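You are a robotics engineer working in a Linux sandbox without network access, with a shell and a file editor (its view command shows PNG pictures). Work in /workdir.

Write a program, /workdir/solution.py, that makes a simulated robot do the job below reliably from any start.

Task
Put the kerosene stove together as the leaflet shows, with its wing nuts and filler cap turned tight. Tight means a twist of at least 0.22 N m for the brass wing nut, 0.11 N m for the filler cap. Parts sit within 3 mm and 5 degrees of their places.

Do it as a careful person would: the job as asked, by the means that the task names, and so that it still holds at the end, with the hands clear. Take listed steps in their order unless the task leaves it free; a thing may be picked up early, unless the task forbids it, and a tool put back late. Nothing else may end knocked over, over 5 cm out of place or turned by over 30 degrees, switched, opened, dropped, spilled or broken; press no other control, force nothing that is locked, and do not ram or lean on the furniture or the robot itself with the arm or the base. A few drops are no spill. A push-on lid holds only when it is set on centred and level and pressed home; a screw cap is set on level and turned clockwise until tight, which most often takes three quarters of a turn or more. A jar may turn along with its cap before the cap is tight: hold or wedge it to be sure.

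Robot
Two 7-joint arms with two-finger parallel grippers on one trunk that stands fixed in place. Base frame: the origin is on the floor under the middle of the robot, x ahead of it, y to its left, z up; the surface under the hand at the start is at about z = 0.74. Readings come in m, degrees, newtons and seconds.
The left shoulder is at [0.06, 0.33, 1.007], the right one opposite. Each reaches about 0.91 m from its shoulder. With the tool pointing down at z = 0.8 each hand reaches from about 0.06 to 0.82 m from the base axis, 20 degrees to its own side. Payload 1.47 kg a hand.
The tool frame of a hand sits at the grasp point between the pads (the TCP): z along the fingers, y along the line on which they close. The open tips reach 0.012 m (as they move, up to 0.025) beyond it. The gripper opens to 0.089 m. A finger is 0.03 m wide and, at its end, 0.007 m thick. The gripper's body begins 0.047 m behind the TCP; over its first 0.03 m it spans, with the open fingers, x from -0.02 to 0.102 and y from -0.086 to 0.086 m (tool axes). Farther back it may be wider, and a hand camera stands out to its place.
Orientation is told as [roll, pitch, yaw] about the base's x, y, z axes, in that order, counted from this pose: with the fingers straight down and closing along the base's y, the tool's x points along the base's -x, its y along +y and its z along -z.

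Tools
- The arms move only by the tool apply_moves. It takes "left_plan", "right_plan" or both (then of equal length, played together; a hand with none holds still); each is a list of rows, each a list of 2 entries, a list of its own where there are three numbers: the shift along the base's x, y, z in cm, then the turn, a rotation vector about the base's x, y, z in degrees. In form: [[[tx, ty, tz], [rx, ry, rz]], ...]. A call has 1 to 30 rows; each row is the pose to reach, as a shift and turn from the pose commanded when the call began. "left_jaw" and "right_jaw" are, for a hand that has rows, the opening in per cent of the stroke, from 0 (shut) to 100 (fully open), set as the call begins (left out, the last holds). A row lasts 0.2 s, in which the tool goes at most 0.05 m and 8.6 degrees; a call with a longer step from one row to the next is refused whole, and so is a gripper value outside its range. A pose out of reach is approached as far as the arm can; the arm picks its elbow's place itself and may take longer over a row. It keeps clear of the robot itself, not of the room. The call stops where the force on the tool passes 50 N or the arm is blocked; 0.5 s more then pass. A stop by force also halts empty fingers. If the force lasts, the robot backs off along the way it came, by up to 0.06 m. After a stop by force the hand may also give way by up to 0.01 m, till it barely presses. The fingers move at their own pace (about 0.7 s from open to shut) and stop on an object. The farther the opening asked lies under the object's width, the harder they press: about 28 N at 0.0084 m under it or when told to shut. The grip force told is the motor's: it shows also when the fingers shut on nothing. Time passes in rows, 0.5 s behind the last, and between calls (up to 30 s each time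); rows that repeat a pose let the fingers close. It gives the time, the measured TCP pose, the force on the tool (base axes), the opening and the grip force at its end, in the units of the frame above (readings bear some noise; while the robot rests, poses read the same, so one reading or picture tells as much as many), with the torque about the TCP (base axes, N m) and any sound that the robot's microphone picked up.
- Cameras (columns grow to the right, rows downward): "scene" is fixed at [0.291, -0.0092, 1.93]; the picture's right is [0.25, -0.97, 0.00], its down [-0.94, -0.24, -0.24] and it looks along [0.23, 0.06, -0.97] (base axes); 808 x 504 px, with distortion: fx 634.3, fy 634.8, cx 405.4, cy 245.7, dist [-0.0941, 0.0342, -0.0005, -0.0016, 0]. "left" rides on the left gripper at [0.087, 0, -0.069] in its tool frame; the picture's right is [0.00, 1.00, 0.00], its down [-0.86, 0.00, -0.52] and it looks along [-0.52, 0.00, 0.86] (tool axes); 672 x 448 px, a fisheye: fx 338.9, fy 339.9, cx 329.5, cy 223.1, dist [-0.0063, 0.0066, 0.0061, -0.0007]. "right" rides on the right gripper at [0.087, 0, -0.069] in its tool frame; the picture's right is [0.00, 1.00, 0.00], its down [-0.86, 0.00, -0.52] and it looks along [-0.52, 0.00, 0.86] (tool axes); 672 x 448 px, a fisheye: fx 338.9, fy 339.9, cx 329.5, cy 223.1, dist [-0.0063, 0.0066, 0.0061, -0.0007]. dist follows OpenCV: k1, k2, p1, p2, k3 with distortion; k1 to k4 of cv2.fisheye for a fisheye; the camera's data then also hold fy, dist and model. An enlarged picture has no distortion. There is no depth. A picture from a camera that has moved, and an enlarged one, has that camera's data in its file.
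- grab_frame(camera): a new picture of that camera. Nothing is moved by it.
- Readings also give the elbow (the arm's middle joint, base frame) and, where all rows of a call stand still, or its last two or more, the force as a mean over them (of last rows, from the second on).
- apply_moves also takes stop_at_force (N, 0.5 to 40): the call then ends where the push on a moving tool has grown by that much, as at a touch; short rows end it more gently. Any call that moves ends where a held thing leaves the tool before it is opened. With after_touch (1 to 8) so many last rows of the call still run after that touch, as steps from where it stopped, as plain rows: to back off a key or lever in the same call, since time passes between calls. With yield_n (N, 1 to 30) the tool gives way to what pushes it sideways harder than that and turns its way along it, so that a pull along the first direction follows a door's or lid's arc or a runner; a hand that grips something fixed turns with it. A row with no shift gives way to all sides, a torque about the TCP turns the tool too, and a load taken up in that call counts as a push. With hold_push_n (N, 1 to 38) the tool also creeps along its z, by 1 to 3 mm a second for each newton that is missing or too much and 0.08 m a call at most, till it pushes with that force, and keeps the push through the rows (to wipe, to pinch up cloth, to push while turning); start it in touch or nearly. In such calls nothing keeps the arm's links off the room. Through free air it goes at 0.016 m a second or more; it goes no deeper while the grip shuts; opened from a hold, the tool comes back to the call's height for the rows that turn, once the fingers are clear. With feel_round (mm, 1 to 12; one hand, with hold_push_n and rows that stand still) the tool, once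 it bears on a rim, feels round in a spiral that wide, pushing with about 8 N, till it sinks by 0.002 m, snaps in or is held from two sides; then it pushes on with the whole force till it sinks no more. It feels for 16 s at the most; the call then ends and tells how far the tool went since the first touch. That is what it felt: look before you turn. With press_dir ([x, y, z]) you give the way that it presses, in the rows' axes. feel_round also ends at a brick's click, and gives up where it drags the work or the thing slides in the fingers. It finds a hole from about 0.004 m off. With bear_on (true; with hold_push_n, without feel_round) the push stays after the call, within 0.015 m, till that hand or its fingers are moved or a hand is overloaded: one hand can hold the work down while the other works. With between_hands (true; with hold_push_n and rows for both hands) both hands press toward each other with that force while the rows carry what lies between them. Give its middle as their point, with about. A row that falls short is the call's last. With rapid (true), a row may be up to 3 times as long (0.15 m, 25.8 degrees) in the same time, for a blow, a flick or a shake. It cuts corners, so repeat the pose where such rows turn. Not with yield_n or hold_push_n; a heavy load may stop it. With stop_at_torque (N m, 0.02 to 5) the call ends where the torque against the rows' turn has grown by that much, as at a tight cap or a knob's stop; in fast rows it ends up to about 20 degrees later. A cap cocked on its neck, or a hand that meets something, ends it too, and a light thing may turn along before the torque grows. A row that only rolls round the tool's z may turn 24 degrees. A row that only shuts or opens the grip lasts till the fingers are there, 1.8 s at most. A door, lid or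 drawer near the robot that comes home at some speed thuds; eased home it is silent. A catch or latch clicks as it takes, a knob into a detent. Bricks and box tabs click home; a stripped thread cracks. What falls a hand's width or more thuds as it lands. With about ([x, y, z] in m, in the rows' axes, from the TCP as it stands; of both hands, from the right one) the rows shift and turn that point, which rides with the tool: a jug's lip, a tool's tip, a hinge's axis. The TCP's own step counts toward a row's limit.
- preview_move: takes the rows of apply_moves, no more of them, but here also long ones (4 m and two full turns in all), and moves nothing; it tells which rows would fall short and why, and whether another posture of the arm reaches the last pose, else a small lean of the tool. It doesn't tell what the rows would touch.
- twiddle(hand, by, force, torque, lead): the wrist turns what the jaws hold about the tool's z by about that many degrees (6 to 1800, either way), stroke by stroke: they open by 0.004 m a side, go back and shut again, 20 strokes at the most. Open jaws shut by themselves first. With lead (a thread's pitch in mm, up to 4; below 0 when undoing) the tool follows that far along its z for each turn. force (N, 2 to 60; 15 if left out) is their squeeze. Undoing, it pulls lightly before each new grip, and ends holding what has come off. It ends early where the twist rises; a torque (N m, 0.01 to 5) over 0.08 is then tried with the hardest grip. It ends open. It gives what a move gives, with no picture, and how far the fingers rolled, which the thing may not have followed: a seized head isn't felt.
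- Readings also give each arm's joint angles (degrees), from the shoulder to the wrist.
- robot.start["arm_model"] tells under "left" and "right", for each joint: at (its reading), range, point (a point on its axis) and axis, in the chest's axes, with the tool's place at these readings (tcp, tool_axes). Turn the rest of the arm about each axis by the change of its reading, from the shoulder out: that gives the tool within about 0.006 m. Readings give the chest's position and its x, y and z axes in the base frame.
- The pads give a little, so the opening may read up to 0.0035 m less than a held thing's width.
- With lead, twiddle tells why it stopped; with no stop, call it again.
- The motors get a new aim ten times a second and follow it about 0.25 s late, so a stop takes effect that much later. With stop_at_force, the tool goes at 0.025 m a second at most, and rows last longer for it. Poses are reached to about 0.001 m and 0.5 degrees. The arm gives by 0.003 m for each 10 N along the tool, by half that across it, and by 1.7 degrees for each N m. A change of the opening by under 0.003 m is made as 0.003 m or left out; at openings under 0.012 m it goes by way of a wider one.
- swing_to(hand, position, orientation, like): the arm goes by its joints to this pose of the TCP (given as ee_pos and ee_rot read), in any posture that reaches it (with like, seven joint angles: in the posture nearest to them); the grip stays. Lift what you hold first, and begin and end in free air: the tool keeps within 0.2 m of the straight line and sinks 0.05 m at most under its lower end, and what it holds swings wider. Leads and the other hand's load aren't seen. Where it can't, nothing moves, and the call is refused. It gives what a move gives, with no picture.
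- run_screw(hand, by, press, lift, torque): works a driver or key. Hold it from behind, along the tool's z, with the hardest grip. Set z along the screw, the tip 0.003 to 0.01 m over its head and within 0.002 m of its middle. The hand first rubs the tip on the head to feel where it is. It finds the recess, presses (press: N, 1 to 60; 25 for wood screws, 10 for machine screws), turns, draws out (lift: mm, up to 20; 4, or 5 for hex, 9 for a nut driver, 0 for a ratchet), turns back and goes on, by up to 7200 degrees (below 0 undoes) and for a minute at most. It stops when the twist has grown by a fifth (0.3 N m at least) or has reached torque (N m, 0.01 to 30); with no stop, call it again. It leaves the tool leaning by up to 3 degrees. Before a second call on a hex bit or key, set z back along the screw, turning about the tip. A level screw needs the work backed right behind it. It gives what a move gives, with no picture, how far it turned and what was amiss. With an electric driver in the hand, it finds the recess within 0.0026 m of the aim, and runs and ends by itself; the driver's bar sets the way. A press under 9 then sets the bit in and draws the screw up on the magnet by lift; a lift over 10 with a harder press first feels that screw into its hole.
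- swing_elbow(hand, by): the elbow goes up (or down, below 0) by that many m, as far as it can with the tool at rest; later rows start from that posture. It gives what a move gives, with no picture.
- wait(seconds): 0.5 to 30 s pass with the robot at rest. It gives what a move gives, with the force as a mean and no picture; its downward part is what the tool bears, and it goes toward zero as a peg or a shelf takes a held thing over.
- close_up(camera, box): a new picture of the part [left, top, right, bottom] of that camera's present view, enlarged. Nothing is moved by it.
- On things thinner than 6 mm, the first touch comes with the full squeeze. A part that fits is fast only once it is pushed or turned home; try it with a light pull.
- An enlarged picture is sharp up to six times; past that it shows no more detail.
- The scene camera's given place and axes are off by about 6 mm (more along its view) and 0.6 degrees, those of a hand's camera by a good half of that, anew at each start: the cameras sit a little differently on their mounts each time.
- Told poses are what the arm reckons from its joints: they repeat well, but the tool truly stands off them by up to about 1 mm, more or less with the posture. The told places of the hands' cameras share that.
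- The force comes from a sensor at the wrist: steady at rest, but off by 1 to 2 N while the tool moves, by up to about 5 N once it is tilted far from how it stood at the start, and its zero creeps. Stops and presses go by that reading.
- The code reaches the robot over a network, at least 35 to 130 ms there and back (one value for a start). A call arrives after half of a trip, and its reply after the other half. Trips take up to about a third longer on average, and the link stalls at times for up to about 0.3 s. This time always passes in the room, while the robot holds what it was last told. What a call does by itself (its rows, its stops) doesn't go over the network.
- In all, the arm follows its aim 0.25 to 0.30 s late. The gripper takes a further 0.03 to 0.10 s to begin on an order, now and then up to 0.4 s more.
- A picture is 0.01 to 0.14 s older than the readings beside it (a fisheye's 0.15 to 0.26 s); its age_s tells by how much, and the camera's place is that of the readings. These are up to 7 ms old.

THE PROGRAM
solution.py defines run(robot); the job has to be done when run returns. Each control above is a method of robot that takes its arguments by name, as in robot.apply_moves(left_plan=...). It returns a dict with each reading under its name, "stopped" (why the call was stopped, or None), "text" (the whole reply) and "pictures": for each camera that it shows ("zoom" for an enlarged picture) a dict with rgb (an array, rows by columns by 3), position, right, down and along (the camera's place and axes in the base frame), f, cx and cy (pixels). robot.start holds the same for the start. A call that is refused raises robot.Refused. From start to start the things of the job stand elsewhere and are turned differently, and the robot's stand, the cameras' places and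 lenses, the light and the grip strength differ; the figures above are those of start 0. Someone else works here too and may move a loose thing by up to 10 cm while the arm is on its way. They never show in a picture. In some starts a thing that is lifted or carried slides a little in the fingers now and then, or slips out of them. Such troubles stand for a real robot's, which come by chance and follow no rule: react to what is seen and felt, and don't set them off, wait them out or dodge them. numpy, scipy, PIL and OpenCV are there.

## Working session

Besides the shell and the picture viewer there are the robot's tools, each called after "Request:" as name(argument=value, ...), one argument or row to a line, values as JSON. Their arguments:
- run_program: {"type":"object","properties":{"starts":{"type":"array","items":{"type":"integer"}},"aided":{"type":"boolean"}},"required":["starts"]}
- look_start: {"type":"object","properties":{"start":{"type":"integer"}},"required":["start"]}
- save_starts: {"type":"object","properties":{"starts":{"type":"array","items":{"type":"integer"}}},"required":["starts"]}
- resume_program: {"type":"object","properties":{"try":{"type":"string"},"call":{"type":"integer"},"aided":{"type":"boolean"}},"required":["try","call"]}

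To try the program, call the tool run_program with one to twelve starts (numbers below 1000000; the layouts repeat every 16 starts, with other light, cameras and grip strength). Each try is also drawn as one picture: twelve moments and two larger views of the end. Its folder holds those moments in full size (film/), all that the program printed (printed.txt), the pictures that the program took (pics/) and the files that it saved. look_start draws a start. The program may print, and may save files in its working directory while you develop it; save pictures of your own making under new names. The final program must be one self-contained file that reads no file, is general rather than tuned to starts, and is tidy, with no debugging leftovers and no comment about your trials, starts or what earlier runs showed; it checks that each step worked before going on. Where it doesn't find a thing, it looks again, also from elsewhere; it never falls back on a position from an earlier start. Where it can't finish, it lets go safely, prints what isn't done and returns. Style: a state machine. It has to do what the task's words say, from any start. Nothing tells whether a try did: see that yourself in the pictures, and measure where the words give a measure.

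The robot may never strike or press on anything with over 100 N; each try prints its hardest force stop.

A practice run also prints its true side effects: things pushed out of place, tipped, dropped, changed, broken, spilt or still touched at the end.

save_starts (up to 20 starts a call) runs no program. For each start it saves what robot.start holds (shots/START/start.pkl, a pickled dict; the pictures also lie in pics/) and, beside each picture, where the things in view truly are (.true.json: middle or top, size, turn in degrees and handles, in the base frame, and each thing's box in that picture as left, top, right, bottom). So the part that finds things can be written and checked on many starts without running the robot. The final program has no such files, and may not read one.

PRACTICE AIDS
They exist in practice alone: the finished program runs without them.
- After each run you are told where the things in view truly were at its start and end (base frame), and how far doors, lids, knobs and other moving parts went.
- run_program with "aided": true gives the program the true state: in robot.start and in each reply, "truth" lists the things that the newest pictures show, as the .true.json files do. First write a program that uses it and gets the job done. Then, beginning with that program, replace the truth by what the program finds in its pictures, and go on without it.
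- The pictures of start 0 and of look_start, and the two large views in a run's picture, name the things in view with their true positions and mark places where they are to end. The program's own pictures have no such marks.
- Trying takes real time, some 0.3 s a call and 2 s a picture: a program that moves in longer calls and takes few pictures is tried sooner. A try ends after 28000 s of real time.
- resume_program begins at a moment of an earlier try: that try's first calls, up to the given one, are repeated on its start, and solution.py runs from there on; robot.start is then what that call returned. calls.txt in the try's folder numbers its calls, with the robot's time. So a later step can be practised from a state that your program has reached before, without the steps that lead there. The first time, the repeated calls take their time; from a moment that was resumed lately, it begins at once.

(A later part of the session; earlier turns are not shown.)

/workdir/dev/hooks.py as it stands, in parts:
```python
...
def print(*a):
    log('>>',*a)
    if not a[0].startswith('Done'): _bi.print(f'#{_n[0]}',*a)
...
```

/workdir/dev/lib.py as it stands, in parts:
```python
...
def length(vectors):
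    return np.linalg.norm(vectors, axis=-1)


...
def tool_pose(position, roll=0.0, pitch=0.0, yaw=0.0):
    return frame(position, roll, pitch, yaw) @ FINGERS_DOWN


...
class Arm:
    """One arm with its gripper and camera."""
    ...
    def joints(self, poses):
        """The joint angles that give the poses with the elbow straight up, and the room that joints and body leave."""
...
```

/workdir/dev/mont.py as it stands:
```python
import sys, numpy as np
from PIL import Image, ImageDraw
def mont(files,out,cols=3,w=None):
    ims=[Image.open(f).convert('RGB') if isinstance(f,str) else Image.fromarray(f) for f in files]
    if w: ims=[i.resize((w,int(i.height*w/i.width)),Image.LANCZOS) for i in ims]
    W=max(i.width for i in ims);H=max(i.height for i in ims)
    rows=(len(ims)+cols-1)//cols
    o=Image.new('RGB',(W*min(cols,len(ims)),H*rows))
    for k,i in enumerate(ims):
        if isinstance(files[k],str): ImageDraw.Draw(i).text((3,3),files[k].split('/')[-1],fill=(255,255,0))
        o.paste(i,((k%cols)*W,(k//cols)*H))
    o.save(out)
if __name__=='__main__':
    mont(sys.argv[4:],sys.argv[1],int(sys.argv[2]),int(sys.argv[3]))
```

View /workdir/runs/061_start169/now.png

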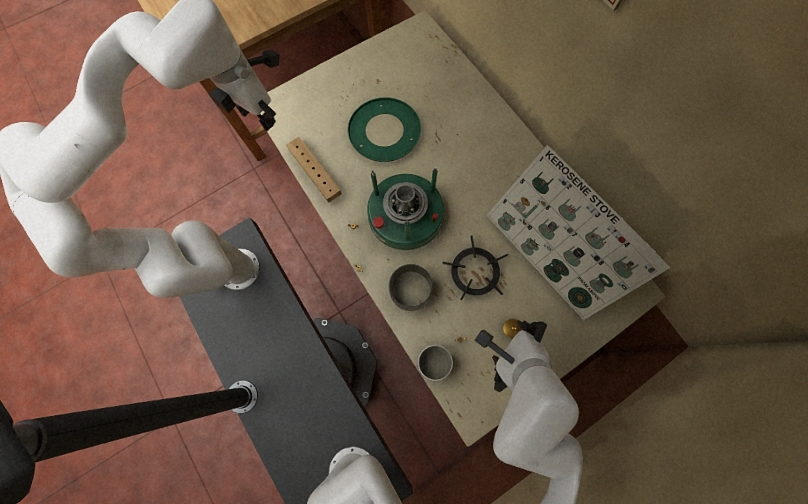

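```bash
cd /workdir/dev; cat > t7.py <<'E'
from rv import *
# how often the right/left shoulder is twisted in logged runs, and in which states
import collections
arms={}
for s,o in (('l',1),('r',-1)):
    a=Arm.__new__(Arm); a.outward=o; a.shoulder=np.array([0.06,0.33*o,1.007]); arms[s]=a
tot=collections.Counter(); ev=[]
for f in sorted(glob.glob('/workdir/runs/05[0345]_*/log.txt')):
    st=''; was={'l':False,'r':False}
    for l in open(f):
        if l.startswith('=='): st=l.split()[1]
        m=re.match(r'#(\d+) t\d+ ([lr])\S* .*?P(\S+) R(\S+) .*\| q (\S+)',l)
        if not m: continue
        p=tool_pose(np.array(m[3].split(','),float)/1000,*np.array(m[4].split(','),float)); q=np.array(m[5].split(','),float); a=arms[m[2]]
        ey=0.33+0.2977*np.sin(np.radians(q[1]))*np.sin(np.radians(-q[0]))
        tot[m[2]]+=1
        out=ey>0.47 and int(m[1])>6
        if out and not was[m[2]]: ev.append(f"{f.split('/')[3][4:]} #{m[1]} {m[2]} {st} ey{ey:.2f} P{m[3]} R{m[4]} q{m[5]} model q5 {a.joints(p)[0][4]:.0f} q7 {a.joints(p)[0][6]:.0f}")
        was[m[2]]=out
print(tot,len(ev)); print(*ev[:40],sep='\n')
E
python3 t7.py
```

```text
Counter({'l': 14357, 'r': 4333}) 40
start112 #36 r survey ey0.49 P346.9,-446.7,1160.0 R0.0,0.0,157.9 q49,-46,-38,110,-28,107,34 model q5 -0 q7 -0
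start113 #44 l survey ey0.48 P298.4,30.8,1033.3 R-25.1,44.8,119.8 q42,-49,16,164,-32,22,32 model q5 -53 q7 48
start114 #36 r survey ey0.48 P347.3,-446.3,1159.8 R-0.2,-0.1,157.9 q45,-44,-37,110,-26,106,31 model q5 0 q7 -0
start114 #324 r fetch ey0.56 P425.4,-338.9,929.3 R0.2,10.1,-90.2 q-107,55,112,138,-42,72,-58 model q5 12 q7 -103
start115 #746 r aim ey0.49 P580.1,-112.3,862.6 R0.4,-31.3,89.8 q-47,49,70,113,-22,41,117 model q5 43 q7 74
start115 #759 r seek ey0.57 P539.3,-179.6,880.6 R-24.9,45.0,-160.0 q-77,57,75,140,-80,6,26 model q5 95 q7 -104
start117 #57 l survey ey0.48 P239.8,115.3,970.9 R-0.3,-0.1,59.9 q53,-39,-2,150,-2,69,-68 model q5 -0 q7 -70
start117 #190 l pick ey0.48 P318.8,331.2,770.2 R-0.1,35.2,107.6 q48,-41,-94,171,-22,24,-92 model q5 62 q7 -148
start120 #46 l seek ey0.53 P385.7,309.4,957.9 R0.1,14.9,80.0 q62,-50,-57,142,-27,72,-74 model q5 16 q7 -112
start121 #36 r survey ey0.51 P346.9,-446.6,1159.8 R-0.2,-0.1,157.9 q53,-48,-39,110,-30,109,36 model q5 0 q7 -0
start121 #171 l fetch ey0.56 P431.7,191.0,1032.5 R-0.4,3.5,43.6 q110,-56,-61,118,-43,94,-77 model q5 3 q7 -119
start121 #189 l tighten ey0.53 P347.8,445.9,1160.4 R0.1,0.0,-157.9 q58,-51,-40,109,-32,111,40 model q5 0 q7 0
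start122 #36 r survey ey0.47 P347.1,-446.3,1159.6 R0.0,0.1,158.1 q44,-44,-37,110,-26,105,31 model q5 0 q7 -0
start122 #46 l seek ey0.59 P365.1,401.2,958.0 R-0.2,15.1,80.1 q64,-74,-61,138,-43,91,-72 model q5 14 q7 -127
start125 #36 r survey ey0.49 P347.4,-446.1,1160.1 R0.0,0.1,157.9 q48,-45,-38,110,-27,107,33 model q5 -0 q7 0
start126 #155 l fetch ey0.61 P404.5,415.8,913.3 R0.1,0.0,86.9 q-105,76,114,138,-63,95,-56 model q5 -0 q7 -107
start126 #178 l pick ey0.47 P402.9,383.2,914.0 R0.0,0.1,-92.9 q-128,37,124,144,-34,63,106 model q5 -0 q7 78
start126 #193 l pick ey0.50 P366.2,648.2,770.3 R-0.1,34.9,-169.0 q-143,71,71,143,-103,30,16 model q5 102 q7 -134
start129 #44 l survey ey0.48 P298.1,30.4,1032.5 R-25.2,45.1,119.8 q42,-49,16,164,-31,22,33 model q5 -54 q7 49
start132 #71 l fetch ey0.54 P341.6,374.6,913.6 R-0.1,0.1,91.4 q-126,62,126,153,-47,79,-56 model q5 0 q7 -98
start132 #86 l fetch ey0.59 P347.0,446.9,1159.3 R0.2,0.0,-158.0 q-104,64,141,107,-42,122,53 model q5 0 q7 -0
start132 #187 l seek ey0.50 P221.8,148.8,992.5 R0.0,-0.2,40.1 q50,-48,-1,151,-1,77,-90 model q5 -0 q7 -91
start132 #196 l seek ey0.52 P300.6,194.3,997.2 R0.2,0.1,59.9 q62,-45,-25,146,-18,77,-72 model q5 0 q7 -91
start132 #442 r seek ey0.53 P276.5,-166.4,1013.4 R8.6,5.2,-102.9 q59,-53,-14,151,-17,73,-23 model q5 -4 q7 -36
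start132 #451 r fetch ey0.47 P347.3,-446.6,1159.9 R-0.3,0.0,158.2 q44,-43,-37,110,-25,105,30 model q5 0 q7 -1
start137 #36 r survey ey0.51 P347.3,-446.6,1159.6 R-0.2,0.2,158.1 q53,-48,-39,110,-30,109,36 model q5 0 q7 -0
start137 #46 l survey ey0.49 P416.6,219.3,1030.9 R-4.8,36.4,126.0 q43,-51,-32,156,-10,37,-32 model q5 33 q7 -64
start137 #717 l fetch ey0.55 P346.9,447.2,1159.7 R0.0,0.1,-158.0 q63,-55,-40,109,-35,114,44 model q5 0 q7 -0
start138 #36 r survey ey0.47 P347.6,-446.6,1160.1 R0.1,0.2,157.9 q44,-43,-36,110,-25,105,30 model q5 -0 q7 0
start138 #46 l seek ey0.59 P365.7,400.5,958.4 R-0.1,15.2,79.9 q64,-73,-61,138,-43,91,-72 model q5 14 q7 -127
start140 #36 r survey ey0.51 P347.0,-446.2,1159.6 R0.0,0.0,158.0 q53,-48,-39,110,-30,109,36 model q5 -0 q7 -0
start140 #50 l survey ey0.53 P267.3,155.6,970.5 R-0.1,0.0,59.8 q71,-46,-25,151,-19,73,-62 model q5 -0 q7 -80
start142 #186 l pick ey0.48 P365.3,648.0,770.7 R0.0,35.1,-168.5 q59,-37,-110,152,34,-14,-86 model q5 102 q7 -135
start144 #36 r survey ey0.49 P347.4,-445.6,1159.5 R-0.2,0.0,158.0 q49,-46,-38,110,-28,107,34 model q5 0 q7 -0
start145 #332 r seek ey0.55 P279.9,-332.4,1003.7 R-25.3,15.1,-80.2 q67,-54,-54,134,-19,105,-70 model q5 6 q7 -111
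start145 #338 r seek ey0.48 P290.3,-261.4,1159.9 R-9.2,5.5,-125.6 q46,-45,-21,119,-4,103,-25 model q5 10 q7 -47
start145 #345 r seek ey0.58 P279.4,-332.5,1003.7 R-25.2,14.9,-80.0 q73,-62,-56,133,-22,108,-63 model q5 6 q7 -111
start146 #36 r survey ey0.48 P347.3,-445.8,1160.2 R0.1,-0.1,158.0 q47,-45,-38,110,-27,106,32 model q5 -0 q7 0
start146 #47 l seek ey0.50 P459.2,341.8,941.2 R-0.2,45.1,79.9 q80,-36,-92,123,6,71,-111 model q5 37 q7 -137
start147 #278 l fetch ey0.50 P347.5,446.4,1160.2 R0.2,0.0,-158.1 q52,-48,-39,110,-29,108,35 model q5 0 q7 -0
```

```bash
cd /workdir/dev; cat > t8.py <<'E'
from rv import *
import collections
arms={}
for s,o in (('l',1),('r',-1)):
    a=Arm.__new__(Arm); a.outward=o; a.shoulder=np.array([0.06,0.33*o,1.007]); arms[s]=a
tab=collections.defaultdict(lambda:[0,0,0]); bys=collections.defaultdict(lambda:[0,0])
for f in sorted(glob.glob('/workdir/runs/05[0345]_*/log.txt')+glob.glob('/workdir/runs/04[6-9]_*/log.txt')):
    st=''; prev={}
    for l in open(f):
        if l.startswith('=='): st=l.split()[1]
        m=re.match(r'#(\d+) t\d+ ([lr])(\S*) .*?P(\S+) R(\S+) .*\| q (\S+)',l)
        if not m: continue
        p=tool_pose(np.array(m[4].split(','),float)/1000,*np.array(m[5].split(','),float)); q=np.array(m[6].split(','),float); a=arms[m[2]]
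        ey=0.33+0.2977*np.sin(np.radians(q[1]))*np.sin(np.radians(-q[0]))
        o=prev.get(m[2]); prev[m[2]]=(p,ey)
        if o is None or o[1]>0.45 or 'swing' in m[3] or length(p[:2,3]-o[0][:2,3])<0.02: continue
        j,j0=a.joints(p)[0],a.joints(o[0])[0]
        k=('fwd' if j0[1]>0 else 'back')+'>'+('fwd' if j[1]>0 else 'back'),int(np.digitize(j[6],[-110,-90,-60,0]))
        tab[k][0]+=1; tab[k][1]+=ey>0.47; tab[k][2]+=ey>0.53
        if k[0]=='fwd>back' and j[6]<-90: bys[st,m[2]][0]+=1; bys[st,m[2]][1]+=int(ey>0.53)
for k in sorted(tab): print(k,[int(x) for x in tab[k]],end='; ')
print(); print(dict(bys))
a=arms['r']; print(a.joints(tool_pose((.646,-.145,1.013),0,0,-80))[0],a.joints(tool_pose((.541,-.277,1.011),25,15,-60))[0])
E
python3 t8.py
```

```text
('back>back', 0) [55, 2, 1]; ('back>back', 1) [27, 1, 0]; ('back>back', 2) [42, 2, 1]; ('back>back', 3) [347, 3, 1]; ('back>back', 4) [401, 0, 0]; ('back>fwd', 0) [64, 0, 0]; ('back>fwd', 1) [26, 0, 0]; ('back>fwd', 2) [65, 0, 0]; ('back>fwd', 3) [160, 0, 0]; ('back>fwd', 4) [306, 0, 0]; ('fwd>back', 0) [47, 4, 4]; ('fwd>back', 1) [42, 4, 3]; ('fwd>back', 2) [61, 1, 0]; ('fwd>back', 3) [337, 18, 3]; ('fwd>back', 4) [501, 11, 0]; ('fwd>fwd', 0) [186, 1, 1]; ('fwd>fwd', 1) [142, 1, 1]; ('fwd>fwd', 2) [150, 1, 0]; ('fwd>fwd', 3) [375, 0, 0]; ('fwd>fwd', 4) [883, 1, 0]; 
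{('survey', 'l'): [5, 0], ('seek', 'l'): [25, 3], ('fetch', 'l'): [27, 3], ('seek', 'r'): [6, 0], ('aim', 'r'): [2, 0], ('slide', 'l'): [8, 0], ('aim', 'l'): [2, 0], ('survey', 'r'): [5, 0], ('fetch', 'r'): [8, 1], ('check', 'l'): [1, 0]}
[ 17.52  29.02   0.    70.09  -0.    80.88 -82.48] [  -3.47   -8.43   -0.    125.01   32.11   53.75 -137.25]
```

```bash
cd /workdir && md5sum solution.py bak/solution_060.py && wc -l solution.py && python -c "import ast,sys; ast.parse(open('solution.py').read()); print('parses')" && grep -nE "truth|open\(|pickle|imwrite|\.save\(|np\.load|debug|TODO|XXX" solution.py | head -20; grep -nE "^(import|from) " solution.py; ls
```

```text
2dd3e3701e2e75c9f379b1f1c190579e  solution.py
2dd3e3701e2e75c9f379b1f1c190579e  bak/solution_060.py
2527 solution.py
parses
7:import copy
8:import functools
9:import itertools
10:import math
11:from dataclasses import dataclass, replace
12:from enum import Enum
14:import cv2
15:import numpy as np
16:from scipy.spatial.transform import Rotation
bak
dev
log.txt
pics
runs
shots
solution.py
src
start0
v
```

```bash
cd /workdir && grep -n "def outlooks" -A60 src/g_task.py | head -120
```

```text
201:    def outlooks(self, point, distances):
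202-        """Takes the nearer hand to one pose after another that shows the point from above; gives the hand at each."""
203-        arm = min(self.arms, key=lambda arm: length(arm.shoulder - point))
204-        poses, leans = self.bench.viewpoints(arm, point, distances)
205-        blockers = [thing for thing in self.bench.things if thing.distance(point[None])[0] > MM]
206-        leans = leans + 30 * hidden(point, (poses @ CAMERA)[:, :3, 3], blockers)
207-        poses = poses[leans < max(35, leans.min(initial=90) + 10)]
208-        eyes, chosen = (poses @ CAMERA)[:, :3, 3], []
209-        for _ in range(min(4, len(poses))):
210-            apart = np.min([length(eyes - eyes[index]) for index in chosen] or [-length(eyes - point)], 0)
211-            chosen.append(int(np.argmax(apart)))
212-            try:
213-                self.bench.travel(arm, poses[chosen[-1]], STROKE)
214-            except NoWay:
215-                continue
216-            yield arm
217-
218-    def locate(self, thing, view, enough=SEEN):
219-        """Where the view shows a thing, which may have been moved with all that is on it; or None."""
220-        parts = self.bench.contents(thing)
221-        whole, others = thing.joined(parts), self.bench.others(thing, *parts)
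222-        pose, match = fit(whole, [view], others, reaches=COARSE)
223-        if match.share < PLAIN + 0.05 and thing.kind == "tank":
224-            moved, better = search_stove(whole, [thing, *parts], view, others)
225-            if better.share > match.share + 0.1:
226-                pose, match = moved, better
227-        if match.share >= enough:
228-            return pose
229-        if match.shown < 20 or thing.kind == "tank":
230-            return None
231-        looks = min(LOOKS[thing.kind], key=lambda looks: abs(looks.slant - lean(thing.pose)))
232-        for score, found in search(thing.kind, looks, [view], others, around(thing.position, 0.13)):
233-            if score >= SURE:
234-                turn = bearing(found.pose[:3, 0]) - bearing(thing.pose[:3, 0])
235-                return found.pose @ frame(yaw=wrap(turn, thing.shape.period or 360) - turn)
236-        return None
237-
238-    def review(self, view, point):
239-        """Checks the things round the point against the view; tells whether one of them stands elsewhere."""
240-        moved = False
241-        for thing in self.bench.others(*self.bench.holders, *(arm.load.thing for arm in self.arms if arm.load)):
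242-            near = length(thing.position[:2] - point[:2]) < (0.2 if self.setbacks else 0.12) + thing.shape.radius
243-            enough = CLEAR if thing is self.bench.tank else SEEN
244-            pose = self.locate(thing, view, enough) if near and view.inside(view.project(thing.middle)) else None
245-            if pose is not None and length(thing.at(pose).middle - thing.middle) > max(6 * MM, thing.shape.reach / 12):
246-                print(f"The {thing.kind} stands elsewhere now.")
247-                self.bench.put(thing, pose)
248-                moved = True
249-        return moved
250-
251-    def lose(self, thing):
252-        """Notes that a thing has to be looked for; the tank is kept in mind for all that sits on it."""
253-        self.lost = thing
254-        if thing is not self.bench.tank:
255-            self.bench.forget(thing)
256-
257-    # Moving parts
258-
259-    def plan(self):
260-        self.rounds += 1
261-        if not self.seats or self.setbacks >= PATIENCE or self.rounds > 5 * PATIENCE:
```

```bash
cd /workdir && ls src dev && wc -l src/* && cat src/d_*.py
```

```text
dev:
ba.py
build.sh
cal.py
cal2.py
cal33.pk
cal34.pk
cal35.pk
cal36.pk
cal38.pk
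cal39.pk
cal40.pk
cal43.pk
cal44.pk
cal45.pk
cal46.pk
cal47.pk
col.py
conf.py
dbg.pk
dbg1.py
det.py
e1.py
e10.py
e11.py
e12.py
e13.py
e14.py
e15.py
e16.py
e17.py
e18.py
e2.py
e20.py
e21.py
e22.py
e23.py
e24.py
e25.py
e26.py
e27.py
e3.py
e4.py
e5.py
e6.py
e7.py
e8.py
e9.py
ed.py
fitdip.py
fitprof.py
fitw.py
fitw2.py
gv.py
held.py
held2.py
hooks.py
ins.py
kin.py
last.sh
lay.py
lay2.py
layout0.pk
layout1.pk
layout10.pk
layout11.pk
layout2.pk
layout3.pk
layout33.pk
layout34.pk
layout35.pk
layout36.pk
layout38.pk
layout39.pk
layout4.pk
layout40.pk
layout43.pk
layout44.pk
layout45.pk
layout46.pk
layout47.pk
layout5.pk
layout6.pk
layout64.pk
layout65.pk
layout66.pk
layout67.pk
layout68.pk
layout69.pk
layout7.pk
layout70.pk
layout71.pk
layout72.pk
layout73.pk
layout74.pk
layout75.pk
layout76.pk
layout77.pk
layout78.pk
layout79.pk
layout8.pk
layout80.pk
layout81.pk
layout82.pk
layout83.pk
layout84.pk
layout85.pk
layout86.pk
layout87.pk
layout9.pk
lib.py
m1.txt
m2.txt
map.py
mock.py
mockf.py
mont.py
moved.py
near.py
nuts.py
nv.py
o.png
old_task.py
pecks.py
pk.py
pv.py
r1.py
r2.py
r3.py
reg.py
rv.py
seg.sh
slips.py
st.py
sv.py
t.py
t1.py
t2.py
t5.py
t6.py
t7.py
t8.py
things_030_start5.pk
things_031_start33.pk
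things_031_start34.pk
things_031_start35.pk
things_031_start36.pk
things_031_start38.pk
things_031_start39.pk
things_031_start40.pk
things_031_start43.pk
things_031_start44.pk
things_031_start45.pk
things_031_start46.pk
things_031_start47.pk
top.py
tw.py
v_.py
vis.py
xlib.py

src:
a_geometry.py
b_parts.py
c_vision.py
d_arm.py
e_bench.py
f_planner.py
g_task.py
   341 src/a_geometry.py
   329 src/b_parts.py
   501 src/c_vision.py
   242 src/d_arm.py
   167 src/e_bench.py
   331 src/f_planner.py
   616 src/g_task.py
  2527 total


# -------------------------------------------------------------------------------------------------- arms

STROKE = 0.089
REST_HEIGHT = 1.16
ARM_RADIUS = 0.045
CAMERA = frame((0.087, 0, -0.069), pitch=-31.17) @ frame(yaw=90)


def straight(start, end, step=0.04, turn=8.0):
    """Poses along the straight way from one pose to another."""
    shift, rotation = step_between(start, end)
    count = max(1, math.ceil(length(shift) / step), math.ceil(length(rotation) / turn))
    poses = np.array([twist(np.r_[0, 0, 0, rotation * (index + 1) / count]) @ start for index in range(count)])
    poses[:, :3, 3] = start[:3, 3] + shift * np.arange(1, count + 1)[:, None] / count
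    return poses


class Link:
    """The robot and its newest readings."""

    def __init__(self, robot):
        self.robot, self.readings = robot, dict(robot.start)

    def call(self, control, **arguments):
        try:
            reply = getattr(self.robot, control)(**arguments)
        except self.robot.Refused as refusal:
            raise Trouble(f"{control} was refused: {refusal}") from None
        self.readings.update(reply)
        return reply


@dataclass
class Load:
    """What a hand holds, with its pose in the tool frame: now, and as it was taken."""
    thing: Thing
    pose: np.ndarray
    grip: Grip
    taken: np.ndarray = None


class Arm:
    """One arm with its gripper and camera."""

    UPPER, FOREARM, HAND = (0.293, 0.0525), (0.3425, 0.0775), (0.247, 0.076)

    def __init__(self, link, side):
        self.link, self.side = link, side
        self.outward = 1 if side == "left" else -1
        self.shoulder = np.array([0.06, 0.33 * self.outward, 1.007])
        self.aim = self.pose
        self.mount = np.eye(4)
        self.white = None
        self.lens = View(link.readings["pictures"][side], None, self.mount, None)
        self.load = None

    def reading(self, name):
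        return np.array(self.link.readings[f"{self.side}_{name}"], float)

    @property
    def pose(self):
        return tool_pose(self.reading("ee_pos"), *self.reading("ee_rot"))

    @property
    def opening(self):
        return float(self.reading("width"))

    @property
    def yaw(self):
        return tool_angles(self.aim)[2]

    @property
    def holding(self):
        """Whether the load is still between the fingers, as it was taken or by another of its grips."""
        if not self.load or self.opening < 1.5 * MM:
            return False
        return (abs(self.opening - self.load.grip.width) < LOOSE
                or any(abs(self.opening - grip.width) < MM for grip in LIES[self.load.thing.kind][0].grips))

    def posture(self, poses):
        """With the elbow up: the wrist's place from the shoulder, the forearm's direction, and the arm's angles."""
        along = poses[..., :3, 2]
        hub = poses[..., :3, 3] - self.HAND[0] * along - self.shoulder
        upper, lower = math.hypot(*self.UPPER), math.hypot(*self.FOREARM)
        kinks = math.atan2(*self.UPPER[::-1]), math.atan2(*self.FOREARM[::-1])
        forearm = unit(hub * (1, 1, 0))
        for _ in range(10):
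            wrist = hub - self.HAND[1] * unit(forearm - dot(forearm, along)[..., None] * along)
            reach, heading = length(wrist), np.arctan2(wrist[..., 1], wrist[..., 0])
            elbow = np.arccos(np.clip((upper ** 2 + lower ** 2 - reach ** 2) / (2 * upper * lower), -1, 1)) - sum(kinks)
            lift = (np.arctan2(length(wrist[..., :2]), wrist[..., 2]) - kinks[0]
                    - np.arccos(np.clip((upper ** 2 + reach ** 2 - lower ** 2) / (2 * upper * reach), -1, 1)))
            slope = lift + np.pi - elbow
            forearm = np.stack([np.sin(slope) * np.cos(heading), np.sin(slope) * np.sin(heading), np.cos(slope)], -1)
        return wrist, forearm, (heading, lift, elbow)

    def forearm(self, poses):
        """For each pose, the middles of balls that cover the wrist and the near half of the forearm."""
        wrist, forearm, _ = self.posture(poses[:, None])
        hinge = unit(np.cross(forearm, poses[:, None, :3, 2]))
        back, aside = np.array(list(itertools.product(span(0, 0.18, 0.03), span(-0.05, 0.05, 0.025)))).T[..., None]
        return self.shoulder + wrist - back * forearm + aside * hinge

    def joints(self, poses):
        """The joint angles that give the poses with the elbow straight up, and the room that joints and body leave."""
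        across, along = poses[..., :3, 0], poses[..., :3, 2]
        hub = poses[..., :3, 3] - self.HAND[0] * along - self.shoulder
        wrist, forearm, (heading, lift, elbow) = self.posture(poses)
        offset, longest = unit(hub - wrist), math.hypot(*self.UPPER) + math.hypot(*self.FOREARM)
        normal = np.stack([-np.sin(heading), np.cos(heading), 0 * heading], -1)
        hinge = unit(np.cross(forearm, along))
        roll = np.arctan2(dot(np.cross(normal, hinge), forearm), dot(normal, hinge))
        bend = np.arccos(np.clip(dot(forearm, along), -1, 1))
        spin = np.arctan2(dot(np.cross(offset, across), along), dot(offset, across))
        angles = np.degrees(np.stack([heading, lift, 0 * lift, np.pi - elbow, roll, bend, spin], -1))
        room = np.min([(longest - 0.006 - length(wrist)) * 400, (length(wrist[..., :2]) - 0.12) * 400,
                       174 - angles[..., 3], angles[..., 5] - 12, 110 - np.abs(angles[..., 4]),
                       152 - np.abs(angles[..., 6]), 110 - np.abs(angles[..., 0]),
                       (length((hub + self.shoulder) * (1, 0.4, 0)) - 0.1) * 400,
                       (length(hub[..., :2] + (0, 2 * self.shoulder[1])) - 0.25) * 250], 0)
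        return angles * np.where(np.arange(7) % 2, 1, -self.outward), room

    def room(self, poses):
        """Roughly how many degrees the tightest joint has to spare at each pose; below zero it is out of reach."""
        return self.joints(poses)[1]

    def within_reach(self, pose, room):
        """The pose, drawn in toward the shoulder or pushed out from it until the joints have that much room."""
        outward = unit((pose[:3, 3] - self.shoulder) * (1, 1, 0))
        poses = frame(np.array(sorted(span(-0.2, 0.12, 0.005), key=abs))[:, None] * outward) @ pose
        return poses[np.argmax((self.room(poses) >= room) & self.reaches_as_it_is(poses))]

    def swept(self, waypoints, step, turn):
        """Poses along the way through the waypoints, going round the shoulder and never past the wrist's stop."""
        offset, angles = waypoints[:, :3, 3] - self.shoulder, tool_angles(waypoints)
        spin = wrap(angles[:, 2] - bearing(offset) - 180)
        knots = np.column_stack([bearing(offset), length(offset[:, :2]), offset[:, 2], angles[:, :2], spin])
        shares = np.linspace(0, len(knots) - 1, 60 * len(knots) - 59)
        for _ in range(2):
            heading, radius, height, roll, pitch, spin = (np.interp(shares, range(len(knots)), k) for k in knots.T)
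            offset = np.c_[radius * np.cos(np.radians(heading)), radius * np.sin(np.radians(heading)), height]
            poses = tool_pose(self.shoulder + offset, roll, pitch, spin + heading + 180)
            shifts, turns = step_between(poses[:-1], poses[1:])
            rows = np.r_[0, np.cumsum(np.maximum(length(shifts) / step, length(turns) / turn) + 1e-9)]
            shares = np.interp(np.linspace(0, rows[-1], math.ceil(rows[-1]) + 1), rows, shares)
        return poses[1:]

    def follow(self, poses, opening=None, **options):
        """Goes through the poses, one a row; tells why the robot stopped on the way, if it did."""
        poses = np.reshape(poses, (-1, 4, 4))
        if opening is not None:
            options[f"{self.side}_jaw"] = float(np.clip(100 * opening / STROKE, 0, 100))
        while len(poses):
            shifts, turns = step_between(self.aim, poses[:30])
            for index in range(1, len(turns)):
                if length(turns[index] - turns[index - 1]) > 180:
                    turns[index] *= 1 - 360 / length(turns[index])
            count = max(1, int(np.argmax(np.r_[length(turns), 360] > 200)))
            rows = [[(100 * shift).tolist(), turn.tolist()] for shift, turn in zip(shifts[:count], turns[:count])]
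            stopped = self.link.call("apply_moves", **{f"{self.side}_plan": rows}, **options)["stopped"]
            self.aim, poses = poses[count - 1], poses[count:]
            if stopped or not self.is_at(self.aim):
                self.aim = self.pose
                return stopped or "it fell short"
        return None

    def is_at(self, pose):
        shift, turn = step_between(self.pose, pose)
        return length(shift) < 8 * MM and length(turn) < 5

    @property
    def twisted(self):
        """Whether the shoulder has wound itself up, so that its first joint may soon reach a stop."""
        return abs(self.reading("joint angles")[0] - self.joints(self.pose)[0][0]) > 70

    def reaches_as_it_is(self, poses):
        """Whether the poses need no other posture: on a twisted shoulder the elbow can't go to the side."""
        hub = poses[..., :3, 3] - self.HAND[0] * poses[..., :3, 2] - self.shoulder
        return self.twisted * np.hypot(hub[..., 1], length(hub[..., ::2]) - self.UPPER[0]) < 0.425

    def go(self, pose):
        return self.follow(straight(self.aim, pose, 0.015))

    def touch(self, *poses, step=5 * MM):
        """Goes slowly from pose to pose; tells whether it met something on the way."""
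        legs = [straight(*ends, step) for ends in itertools.pairwise([self.aim, *poses])]
        return bool(self.follow(np.vstack(legs), stop_at_force=4.0))

    def set_jaws(self, opening):
        self.follow(self.aim, opening)

    def line_up(self, pose):
        if self.touch(pose):
            raise Trouble(f"the {self.side} hand was stopped while lining up")

    def roll(self, pose, angle, pace, **options):
        """Takes up the pose, then turns the wrist clockwise by the angle, at most by pace in a row."""
        poses = pose @ frame(yaw=span(0, angle, pace))
        return self.follow([*straight(self.aim, pose), *poses[1:], poses[-1]], **options)

    def rise(self, height):
        """Goes straight up, by as much of the height as is within reach."""
        poses = straight(self.aim, shifted(self.aim, z=height), 0.02)
        poses = poses[:max(1, int(np.argmin(np.r_[self.room(poses), -np.inf] > min(0, self.room(self.aim) - 1))))]
        return self.follow([*poses, poses[-1]])

    def swing(self, pose):
        """Goes by the joints to a pose in free air, into the posture with the elbow up."""
        reply = self.link.call("swing_to", hand=self.side, position=pose[:3, 3].tolist(),
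                               orientation=tool_angles(pose).tolist(), like=self.joints(pose)[0].tolist())
        self.aim = self.pose if reply["stopped"] else pose
        if reply["stopped"]:
            raise Trouble(f"the {self.side} arm was stopped in a swing ({reply['stopped']})")

    @property
    def rest_pose(self):
        return self.round_shoulder(22, 0.31, REST_HEIGHT)

    def round_shoulder(self, heading, radius, height, pitch=0.0):
        """A pose with the camera on the far side; the heading counts toward the arm's own side."""
        heading *= self.outward
        return tool_pose((*(self.shoulder[:2] + polar(radius, heading)), height), 0, pitch, heading + 180)

    def hand(self, pose=None, opening=None):
        shape = hand_shape(self.opening if opening is None else opening)
        return Thing("hand", shape, self.pose if pose is None else pose)

    def look(self, points=None, margin=0.0):
        """A picture from the hand's camera: the whole view, or an enlarged one of the points with a margin."""
        if points is None:
            picture = self.link.call("grab_frame", camera=self.side)["pictures"][self.side]
            return View(picture, self.hand(), self.mount, self.white)
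        seen = carry(inverse(self.pose @ CAMERA @ self.mount), points)
        pixels, size, border = self.lens.pixels(seen), self.lens.size, 8 + margin * self.lens.focal / length(seen).min()
        low, high = np.clip(pixels.min(0) - border, 0, size), np.clip(pixels.max(0) + border, 0, size)
        half = np.clip((high - low).max() / 2, 45, size.min() / 2)
        middle = np.clip((low + high) / 2, half, size - half)
        box = [int(value) for value in (*(middle - half), *(middle + half))]
        picture = self.link.call("close_up", camera=self.side, box=box)["pictures"]["zoom"]
        return View(picture, self.hand(), self.mount, self.white)
```

```bash
cd /workdir && cat src/e_*.py
```

```text
# ------------------------------------------------------------------------------------ the table and paths

ROOMY = 0.03
HEADROOM = TABLE + 0.265


def hull(points):
    return cv2.convexHull(points[:, :2].astype(np.float32))[:, 0]


def footprint(*things):
    return hull(np.vstack([thing.skin for thing in things]))


def outside(outline, point):
    """How far the point lies outside the outline; inside it is below zero."""
    return -cv2.pointPolygonTest(outline, (float(point[0]), float(point[1])), True)


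def gap(one, other):
    return min(outside(outline, point) for outline, points in ((one, other), (other, one)) for point in points)


class Bench:
    """What stands where, and the ways round it.

    The parts' common outline lies on the table, and neither the leaflet nor a wall stands within it.
    """

    def __init__(self, arms):
        self.arms = arms
        self.things = []
        self.holders = {}
        self.stake_out(np.float32([(0.1, -0.3), (0.7, -0.3), (0.7, 0.4), (0.1, 0.4)]))

    def stake_out(self, outline):
        """Notes the outline, and how far back and to the sides the hands may go."""
        xs, ys = np.linspace(outline, np.roll(outline, 1, 0), 30).reshape(-1, 2).T
        self.outline, self.across = outline, span(ys.min(), ys.max(), 0.02)
        self.back = np.where(np.abs(ys - self.across[:, None]) < 0.15, xs, 0).max(1) + 0.09
        self.sides = min(ys.min() - 0.22, -0.6), max(ys.max() + 0.22, 0.6)

    def all(self, kind):
        return [thing for thing in self.things if thing.kind == kind]

    @property
    def tank(self):
        return self.all("tank")[0]

    def others(self, *left_out):
        return [thing for thing in self.things if thing not in left_out]

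    def contents(self, holder):
        return [part for part in self.holders if self.holders[part] is holder]

    def put(self, thing, pose):
        """Notes a thing's pose; what sits in or on it goes along."""
        for part in self.contents(thing):
            part.pose = pose @ inverse(thing.pose) @ part.pose
        thing.pose = pose

    def loose(self, kind):
        return [thing for thing in self.all(kind) if self.holders.get(thing) is not self.tank]

    def forget(self, thing):
        for part in (*self.contents(thing), thing):
            self.things.remove(part)
            self.holders.pop(part, None)

    def clearance(self, arm, poses, opening, obstacles, load=None):
        """How near forearm, hand and load come to anything at each pose; only the fingertips may near the table."""
        skin = hand_shape(opening).skin
        body = np.flatnonzero(skin[:, 2] < -0.015)
        if load:
            shape = load.thing.shape
            skin = np.vstack([skin, carry(load.pose, shape.skin[::max(1, len(shape.skin) // 600)])])
        points = carry(poses, skin)
        x, y, z = np.moveaxis(points, -1, 0).copy()
        nearest = np.maximum(np.interp(y, self.across, self.back) - x, z - HEADROOM).clip(max=ROOMY)
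        nearest = np.minimum(nearest, np.minimum(y - self.sides[0], self.sides[1] - y)) - (z < TABLE - 2 * MM)
        for thing in obstacles:
            low, high = thing.extent(ROOMY)
            near = (z < high[2]) & (y > low[1]) & (y < high[1]) & (x > low[0]) & (x < high[0])
            if near.any():
                nearest[near] = np.minimum(nearest[near], thing.distance(points[near], ROOMY))
        nearest[:, body] -= 2.5 * MM * (nearest[:, body] < ROOMY)
        nearest[:, body] = np.minimum(nearest[:, body], z[:, body] - TABLE - 8 * MM)
        balls = arm.forearm(poses)
        gaps = [thing.distance(balls, ARM_RADIUS + ROOMY) - ARM_RADIUS
                for thing in obstacles if thing.extent(ARM_RADIUS + ROOMY)[1][2] > balls[..., 2].min()]
        return np.hstack([nearest, *gaps]).min(-1)

    def obstacles(self, arm):
        return self.others(arm.load and arm.load.thing) + [other.hand() for other in self.arms if other is not arm]

    def route(self, arm, ends, opening, obstacles, load):
        """The rows of a way from one end to the other, up, across and down, or None if none is free."""
        clearance = functools.partial(self.clearance, arm, opening=opening, obstacles=obstacles, load=load)
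        slack, tightest = clearance(ends), min(0, arm.room(ends).min() - 1)

        def ways():
            low, high = np.sort(ends[:, 2, 3])
            if length(ends[1, :2, 3] - ends[0, :2, 3]) < 0.05:
                yield ends
            for height, room in itertools.product([*np.arange(high, 1.24, 0.035), *span(high, low, 0.05)[1:]], (2, 15)):
                climbs = [[arm.within_reach(shifted(end, z=share * max(0, height - end[2, 3])), share * room)
                           for share in (0.25, 0.5, 0.75, 1)] for end in ends]
                across = arm.swept(np.array([climb[-1] for climb in climbs]), 0.15, 40)[:-1]
                yield np.array([ends[0], *climbs[0], *(arm.within_reach(pose, room) for pose in across),
                                *climbs[1][::-1], ends[1]])

        for way in ways():
            poses = arm.swept(way, 0.015, 6)
            allowed = [room + 0.2 * (length(shifts[:, :2]) + 2 * MM * length(turns))
                       for room, (shifts, turns) in zip(slack, (step_between(poses, end) for end in ends))]
            needed = np.minimum(np.min(allowed, 0), ROOMY) - 3 * MM
            if arm.room(poses).min() >= tightest and all(
                    (clearance(poses[part::4]) >= needed[part::4]).all() for part in range(min(4, len(poses)))):
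                pace = load.grip.pace if load else 1
                return arm.swept(way, 0.04 * pace, 8 * pace)
        return None

    def move(self, arm, goal, opening=None):
        """Takes the hand, and what it holds, to the goal, if need be by way of its rest pose."""
        widest, obstacles = max(arm.opening, opening or 0), self.obstacles(arm)
        for stops in ([arm.aim, goal], [arm.aim, arm.rest_pose, goal]):
            legs = [self.route(arm, np.array(ends), widest, obstacles, arm.load) for ends in itertools.pairwise(stops)]
            if all(leg is not None for leg in legs):
                stopped = arm.follow(np.vstack([*legs, goal[None]]), opening)
                if stopped:
                    raise Trouble(f"the {arm.side} hand was stopped on its way ({stopped})")
                return
        raise NoWay(f"the {arm.side} hand has no free way")

    def park(self, arm):
        if not arm.is_at(arm.rest_pose):
            self.move(arm, arm.rest_pose)

    def travel(self, arm, goal, opening=None):
        """Moves one hand, with the other one out of the way.

        Rows may twist the shoulder where the upper arm passes upright, so from rest it leans over by a swing.
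        """
        for other in self.arms:
            if other is not arm:
                self.park(other)
        if not arm.reaches_as_it_is(shifted(goal, z=0.1)) if arm.load else arm.twisted or arm.is_at(arm.rest_pose):
            self.park(arm)
            forward = arm.joints(goal)[0][1] > 0
            if arm.twisted or not forward:
                arm.swing(arm.round_shoulder(0, 0.31, REST_HEIGHT))
            if forward:
                arm.swing(arm.round_shoulder(0, 0.53, REST_HEIGHT))
        self.move(arm, goal, opening)

    def viewpoints(self, arm, point, distances):
        """Free poses from which the hand's camera faces the point, with the camera's lean from upright for each."""
        grid = np.array(list(itertools.product(range(0, 360, 20), (-15, 0, 15, 30, 45), (-25, 0, 25), distances)))
        poses = tool_pose((0, 0, 0), grid[:, 2], grid[:, 1], grid[:, 0])
        cameras = poses @ CAMERA
        poses[:, :3, 3] = point - grid[:, 3:] * cameras[:, :3, 2] - cameras[:, :3, 3]
        poses = poses[(arm.room(poses) > 8) & (poses[:, 2, 3] > TABLE + 0.14)]
        if len(poses):
            poses = poses[self.clearance(arm, poses, arm.opening, self.obstacles(arm)) >= ROOMY]
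        return poses, tilt(poses @ CAMERA)
```

```bash
cd /workdir && ls runs | tail -30; d=$(ls -d runs/060*169* | head -1); echo $d; cat $d/printed.txt; grep -n "viewpoints\|outlooks" src/*.py
```

```text
055_start139
055_start147
056_start147
057_start147
058_start149
058_start150
058_start151
058_start152
058_start153
058_start154
058_start155
058_start156
058_start157
058_start158
058_start159
058_start160
059_start150
060_start161
060_start162
060_start163
060_start164
060_start165
060_start166
060_start167
060_start168
060_start169
060_start170
060_start171
060_start172
061_start169
runs/060_start169
Done: wick.
Done: wick.
Done: wick.
Done: wick.
Done: wick.
Done: wick.
Done: dipstick.
Done: cap.
Done: narrow sleeve.
Setback: the spreader didn't come up with the hand.
Setback: the spreader didn't come up with the hand.
Setback: the right hand was stopped on its way (stopped in row 6 (right hand): the arm was blocked (forearm on something outside); the commanded pose is now the measured one).
Done: spreader.
Done: wide sleeve.
Done: chimney.
Setback: the fingers didn't close on the nut as they should.
The nut stands elsewhere now.
Done: plate.
Done: nut.
Done: nut.
Done: nut.
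Done: pan ring.
The stove is put together.
src/e_bench.py:158:    def viewpoints(self, arm, point, distances):
src/g_task.py:102:        poses, leans = self.bench.viewpoints(arm, tank.middle, np.array([0.26, 0.32]) + 0.03 * (self.setbacks % 2))
src/g_task.py:173:        for arm in self.outlooks(lost.top, (0.32, 0.4)) if lost is self.bench.tank else []:
src/g_task.py:199:        return [arm.look(points, 0.015) for arm in itertools.islice(self.outlooks(point, distances), count)]
src/g_task.py:201:    def outlooks(self, point, distances):
src/g_task.py:204:        poses, leans = self.bench.viewpoints(arm, point, distances)
src/g_task.py:333:            pose = self.locate(thing, next(self.outlooks(thing.top, (0.32, 0.4)), arm).look())
src/g_task.py:445:        for arm in [] if seated else self.outlooks(thing.top, (0.22, 0.28, 0.34)):
```

```bash
cd /workdir && sed -n 1,200p src/g_task.py
```

```text
# ----------------------------------------------------------------------------------------------- the job

WORKSPACE = ((0.16, -0.62), (0.92, 0.74))
STATIONS = (((20, 0.42, 20), (15, 0.62, 35), (-25, 0.62, 35), (-45, 0.44, 20), (-10, 0.40, 15)),
            ((24, 0.35, 5), (15, 0.53, 25), (-5, 0.68, 30), (-42, 0.62, 25), (-30, 0.34, 5)))
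PARTS = {"tank": 1, "plate": 1, "pan ring": 1, "chimney": 1, "wide sleeve": 1, "narrow sleeve": 1, "spreader": 1,
         "rack": 1, "cap": 1, "dipstick": 1, "nut": 3, "wick": 6}
PECKS = [(0, 0)] + [polar(radius * MM, heading + side) for radius, headings in
                    ((1.7, (0, 60, 120)), (3, (30, 150, 90)), (4.5, (0,))) for heading in headings for side in (0, 180)]
PATIENCE = 8


class State(Enum):
    SURVEY = "survey"
    SEEK = "seek"
    PLAN = "plan"
    FETCH = "fetch"
    PICK = "pick"
    SLIDE = "slide"
    AIM = "aim"
    INSERT = "insert"
    RELEASE = "release"
    CHECK = "check"
    TIGHTEN = "tighten"
    RECOVER = "recover"
    FINISH = "finish"
    END = "end"


class Builder:
    """The state machine. Each state is a method that gives the next state or raises Trouble."""

    def __init__(self, robot):
        self.link = Link(robot)
        self.arms = [Arm(self.link, side) for side in ("left", "right")]
        self.bench = Bench(self.arms)
        self.planner = Planner(self.bench)
        self.seats = list(LEAFLET)
        self.surveyed = False
        self.placed = None
        self.errand = None
        self.lost = None
        self.scans = 0
        self.setbacks = 0
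        self.rounds = 0
        self.misses = 0

    def run(self):
        state = State.SURVEY
        while state is not State.END:
            try:
                state = getattr(self, state.value)()
            except Trouble as trouble:
                print(f"Setback: {trouble}.")
                self.setbacks += 1
                if state in (State.FETCH, State.PICK, State.SLIDE, State.AIM, State.INSERT):
                    self.planner.failures.append(self.errand)
                state = State.RECOVER if self.setbacks < PATIENCE + 3 else State.FINISH

    # Looking

    def survey(self):
        """Looks over the table with both hands, sets their cameras right on the tank and finds the parts."""
        for arm in self.arms[::-1]:
            arm.rise(max(0.0, 1.12 - arm.aim[2, 3]))
        for arm in sorted(self.arms, key=lambda arm: -arm.outward * arm.aim[1, 3]):
            arm.swing(arm.rest_pose)
        views = self.scan()
        found = search("tank", *LOOKS["tank"], sum(views.values(), []), [], WORKSPACE)
        if not found:
            raise Trouble("the tank isn't to be seen")
        self.bench.things = [found[0][1]]
        for arm in self.arms[::-1]:
            self.calibrate(arm, views[arm])
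        self.discover(sum(views.values(), []), WORKSPACE)
        self.bench.stake_out(footprint(*self.bench.things))
        self.surveyed = True
        return State.SEEK

    def scan(self):
        """Each hand's views of the whole table, from other places than the time before."""
        views, stations = {arm: [] for arm in self.arms}, STATIONS[self.scans % len(STATIONS)]
        self.scans += 1
        for arm in self.arms:
            for heading, radius, pitch in stations:
                self.bench.travel(arm, arm.round_shoulder(heading, radius, 1.10, pitch), STROKE)
                views[arm].append(arm.look())
            if arm.white is None:
                arm.white = table_colour(views[arm])
            for view in views[arm]:
                view.white = arm.white
        return views

    def calibrate(self, arm, views):
        """Finds how the hand's camera sits on its mount from views of the tank from several sides.

        From afar the tank looks much the same after a sixth of a turn; these near views tell which way round it is.
        """
        tank = self.bench.tank
        poses, leans = self.bench.viewpoints(arm, tank.middle, np.array([0.26, 0.32]) + 0.03 * (self.setbacks % 2))
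        poses = poses[(leans < 52) & (poses[:, 2, 3] > HEADROOM)]
        close = []
        if len(poses):
            turns = Rotation.from_matrix(poses[:, :3, :3])
            spins = arm.joints(poses)[0][:, 6]
            chosen = [int(np.argmin(spins))]
            for _ in range(3):
                chosen.append(int(np.argmax(np.min([(turns * turns[index].inv()).magnitude() for index in chosen], 0))))
            for index in sorted(set(chosen), key=lambda index: spins[index]):
                self.bench.travel(arm, poses[index])
                close.append(arm.look(tank.edges))
        close += clearest(views, tank.middle + (0, 0, 0.01), [])
        fits = [fit_mount(tank.at(tank.pose @ frame(yaw=yaw)), close, arm.mount) for yaw in range(0, 360, 60)]
        pose, mount, match = max(fits, key=lambda fitted: fitted[2].share)
        if match.share < max(SEEN, CLEAR - 0.05 - 0.1 * self.setbacks):
            raise Trouble(f"the {arm.side} camera doesn't show the tank clearly")
        tank.pose, arm.mount = pose, mount
        for view in views:
            view.pose = view.told @ mount

    def missing(self, kind):
        return PARTS[kind] - len(self.bench.all(kind))

    def discover(self, views, window):
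        """Adds the missing parts that the views show within the window; in doubt a close look decides."""
        for kind in filter(self.missing, PARTS):
            for score, thing in self.candidates(kind, views, window):
                astray = outside(self.bench.outline, thing.position) > (0.15 if self.surveyed else 0.3)
                if self.missing(kind) and not astray and (score >= SURE and not self.surveyed or self.confirm(thing)):
                    self.bench.things.append(thing)

    def candidates(self, kind, views, window):
        """What may be missing parts of a kind, each with its score.

        At first the wicks are in the rack. Once the work is under way, a part may have fallen over, or on to another.
        """
        def best(*places):
            found = [entry for area, ledge in places for looks in LOOKS[kind][:None if self.surveyed else 1]
                     for entry in search(kind, looks, views, self.bench.things, area, self.missing(kind), ledge)]
            return sorted(found, key=lambda entry: -entry[0])[:self.missing(kind) + 3]

        if self.surveyed or kind != "wick":
            yield from best((window, None))
        if self.surveyed and self.missing(kind) and SHAPES[kind].reach < 0.05:
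            yield from best(*((around(other.position, other.shape.radius), other.position[2] + LEDGES[other.kind] * MM)
                              for other in self.bench.things if other.kind in LEDGES and other.standing))

    def confirm(self, thing):
        """Whether close looks show the thing about where it seems to be; notes how it lies there."""
        views = self.look_round(thing.middle, (0.2, 0.26, 0.34), thing.skin, 2)
        thing.pose = find_lie(thing, views, self.bench.things)[0]
        matches = [fit_at_rest(thing, [view], self.bench.things)[1] for view in views]
        poorest = min((match.share for match in matches if match.shown >= 15), default=0)
        enough = any(match.count > 0.3 * len(view.visible_edges(thing, [])) for match, view in zip(matches, views))
        return poorest >= PLAIN and enough and not overlaps(thing, self.bench.things)

    def take_stock(self, rack):
        """Looks at the rack from near by, and notes the wicks in it."""
        for wick in self.bench.contents(rack):
            self.bench.forget(wick)
        views = self.look_round(rack.position, points=np.vstack([rack.edges, rack.edges + (0, 0, 0.04)]))
        rack.pose = find_near(rack, views, self.bench.others(rack))[0]
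        for wick in wicks_in(rack, views, self.bench.things)[:self.missing("wick")]:
            self.bench.things.append(wick)
            self.bench.holders[wick] = rack
        self.discover(views, around(rack.position, 0.17))

    def seek(self):
        """Looks for missing parts: in the rack, round the place where one was lost, then over the whole table."""
        lost = self.lost
        for arm in self.outlooks(lost.top, (0.32, 0.4)) if lost is self.bench.tank else []:
            self.look_at_stove(arm.look())
        for rack in self.bench.all("rack") if self.missing("wick") else []:
            self.take_stock(rack)
        if lost and self.missing(lost.kind):
            place = lost.spot[:3, 3]
            self.discover(self.look_round(place), around(place, 0.2))
            if self.missing(lost.kind) and self.confirm(lost):
                self.bench.things.append(lost)
        if any(map(self.missing, PARTS)):
            views, outline = sum(self.scan().values(), []), self.bench.outline
            self.forget_the_absent(views)
            self.discover(views, (outline.min(0) - 0.15, outline.max(0) + 0.15))
        if lost and not self.missing(lost.kind):
            self.lost = None
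        return State.PLAN

    def forget_the_absent(self, views):
        for thing in self.bench.others(self.bench.tank, *self.bench.holders):
            others = self.bench.others(thing, *self.bench.contents(thing))
            match = fit_at_rest(thing, clearest(views, thing.top, others), others)[1]
            if match.share < SEEN / 2 and match.shown >= 20:
                self.bench.forget(thing)

    def look_round(self, point, distances=(0.32, 0.4), points=None, count=3):
        """Views of a place from different sides, enlarged to the points if any are given."""
        return [arm.look(points, 0.015) for arm in itertools.islice(self.outlooks(point, distances), count)]
```

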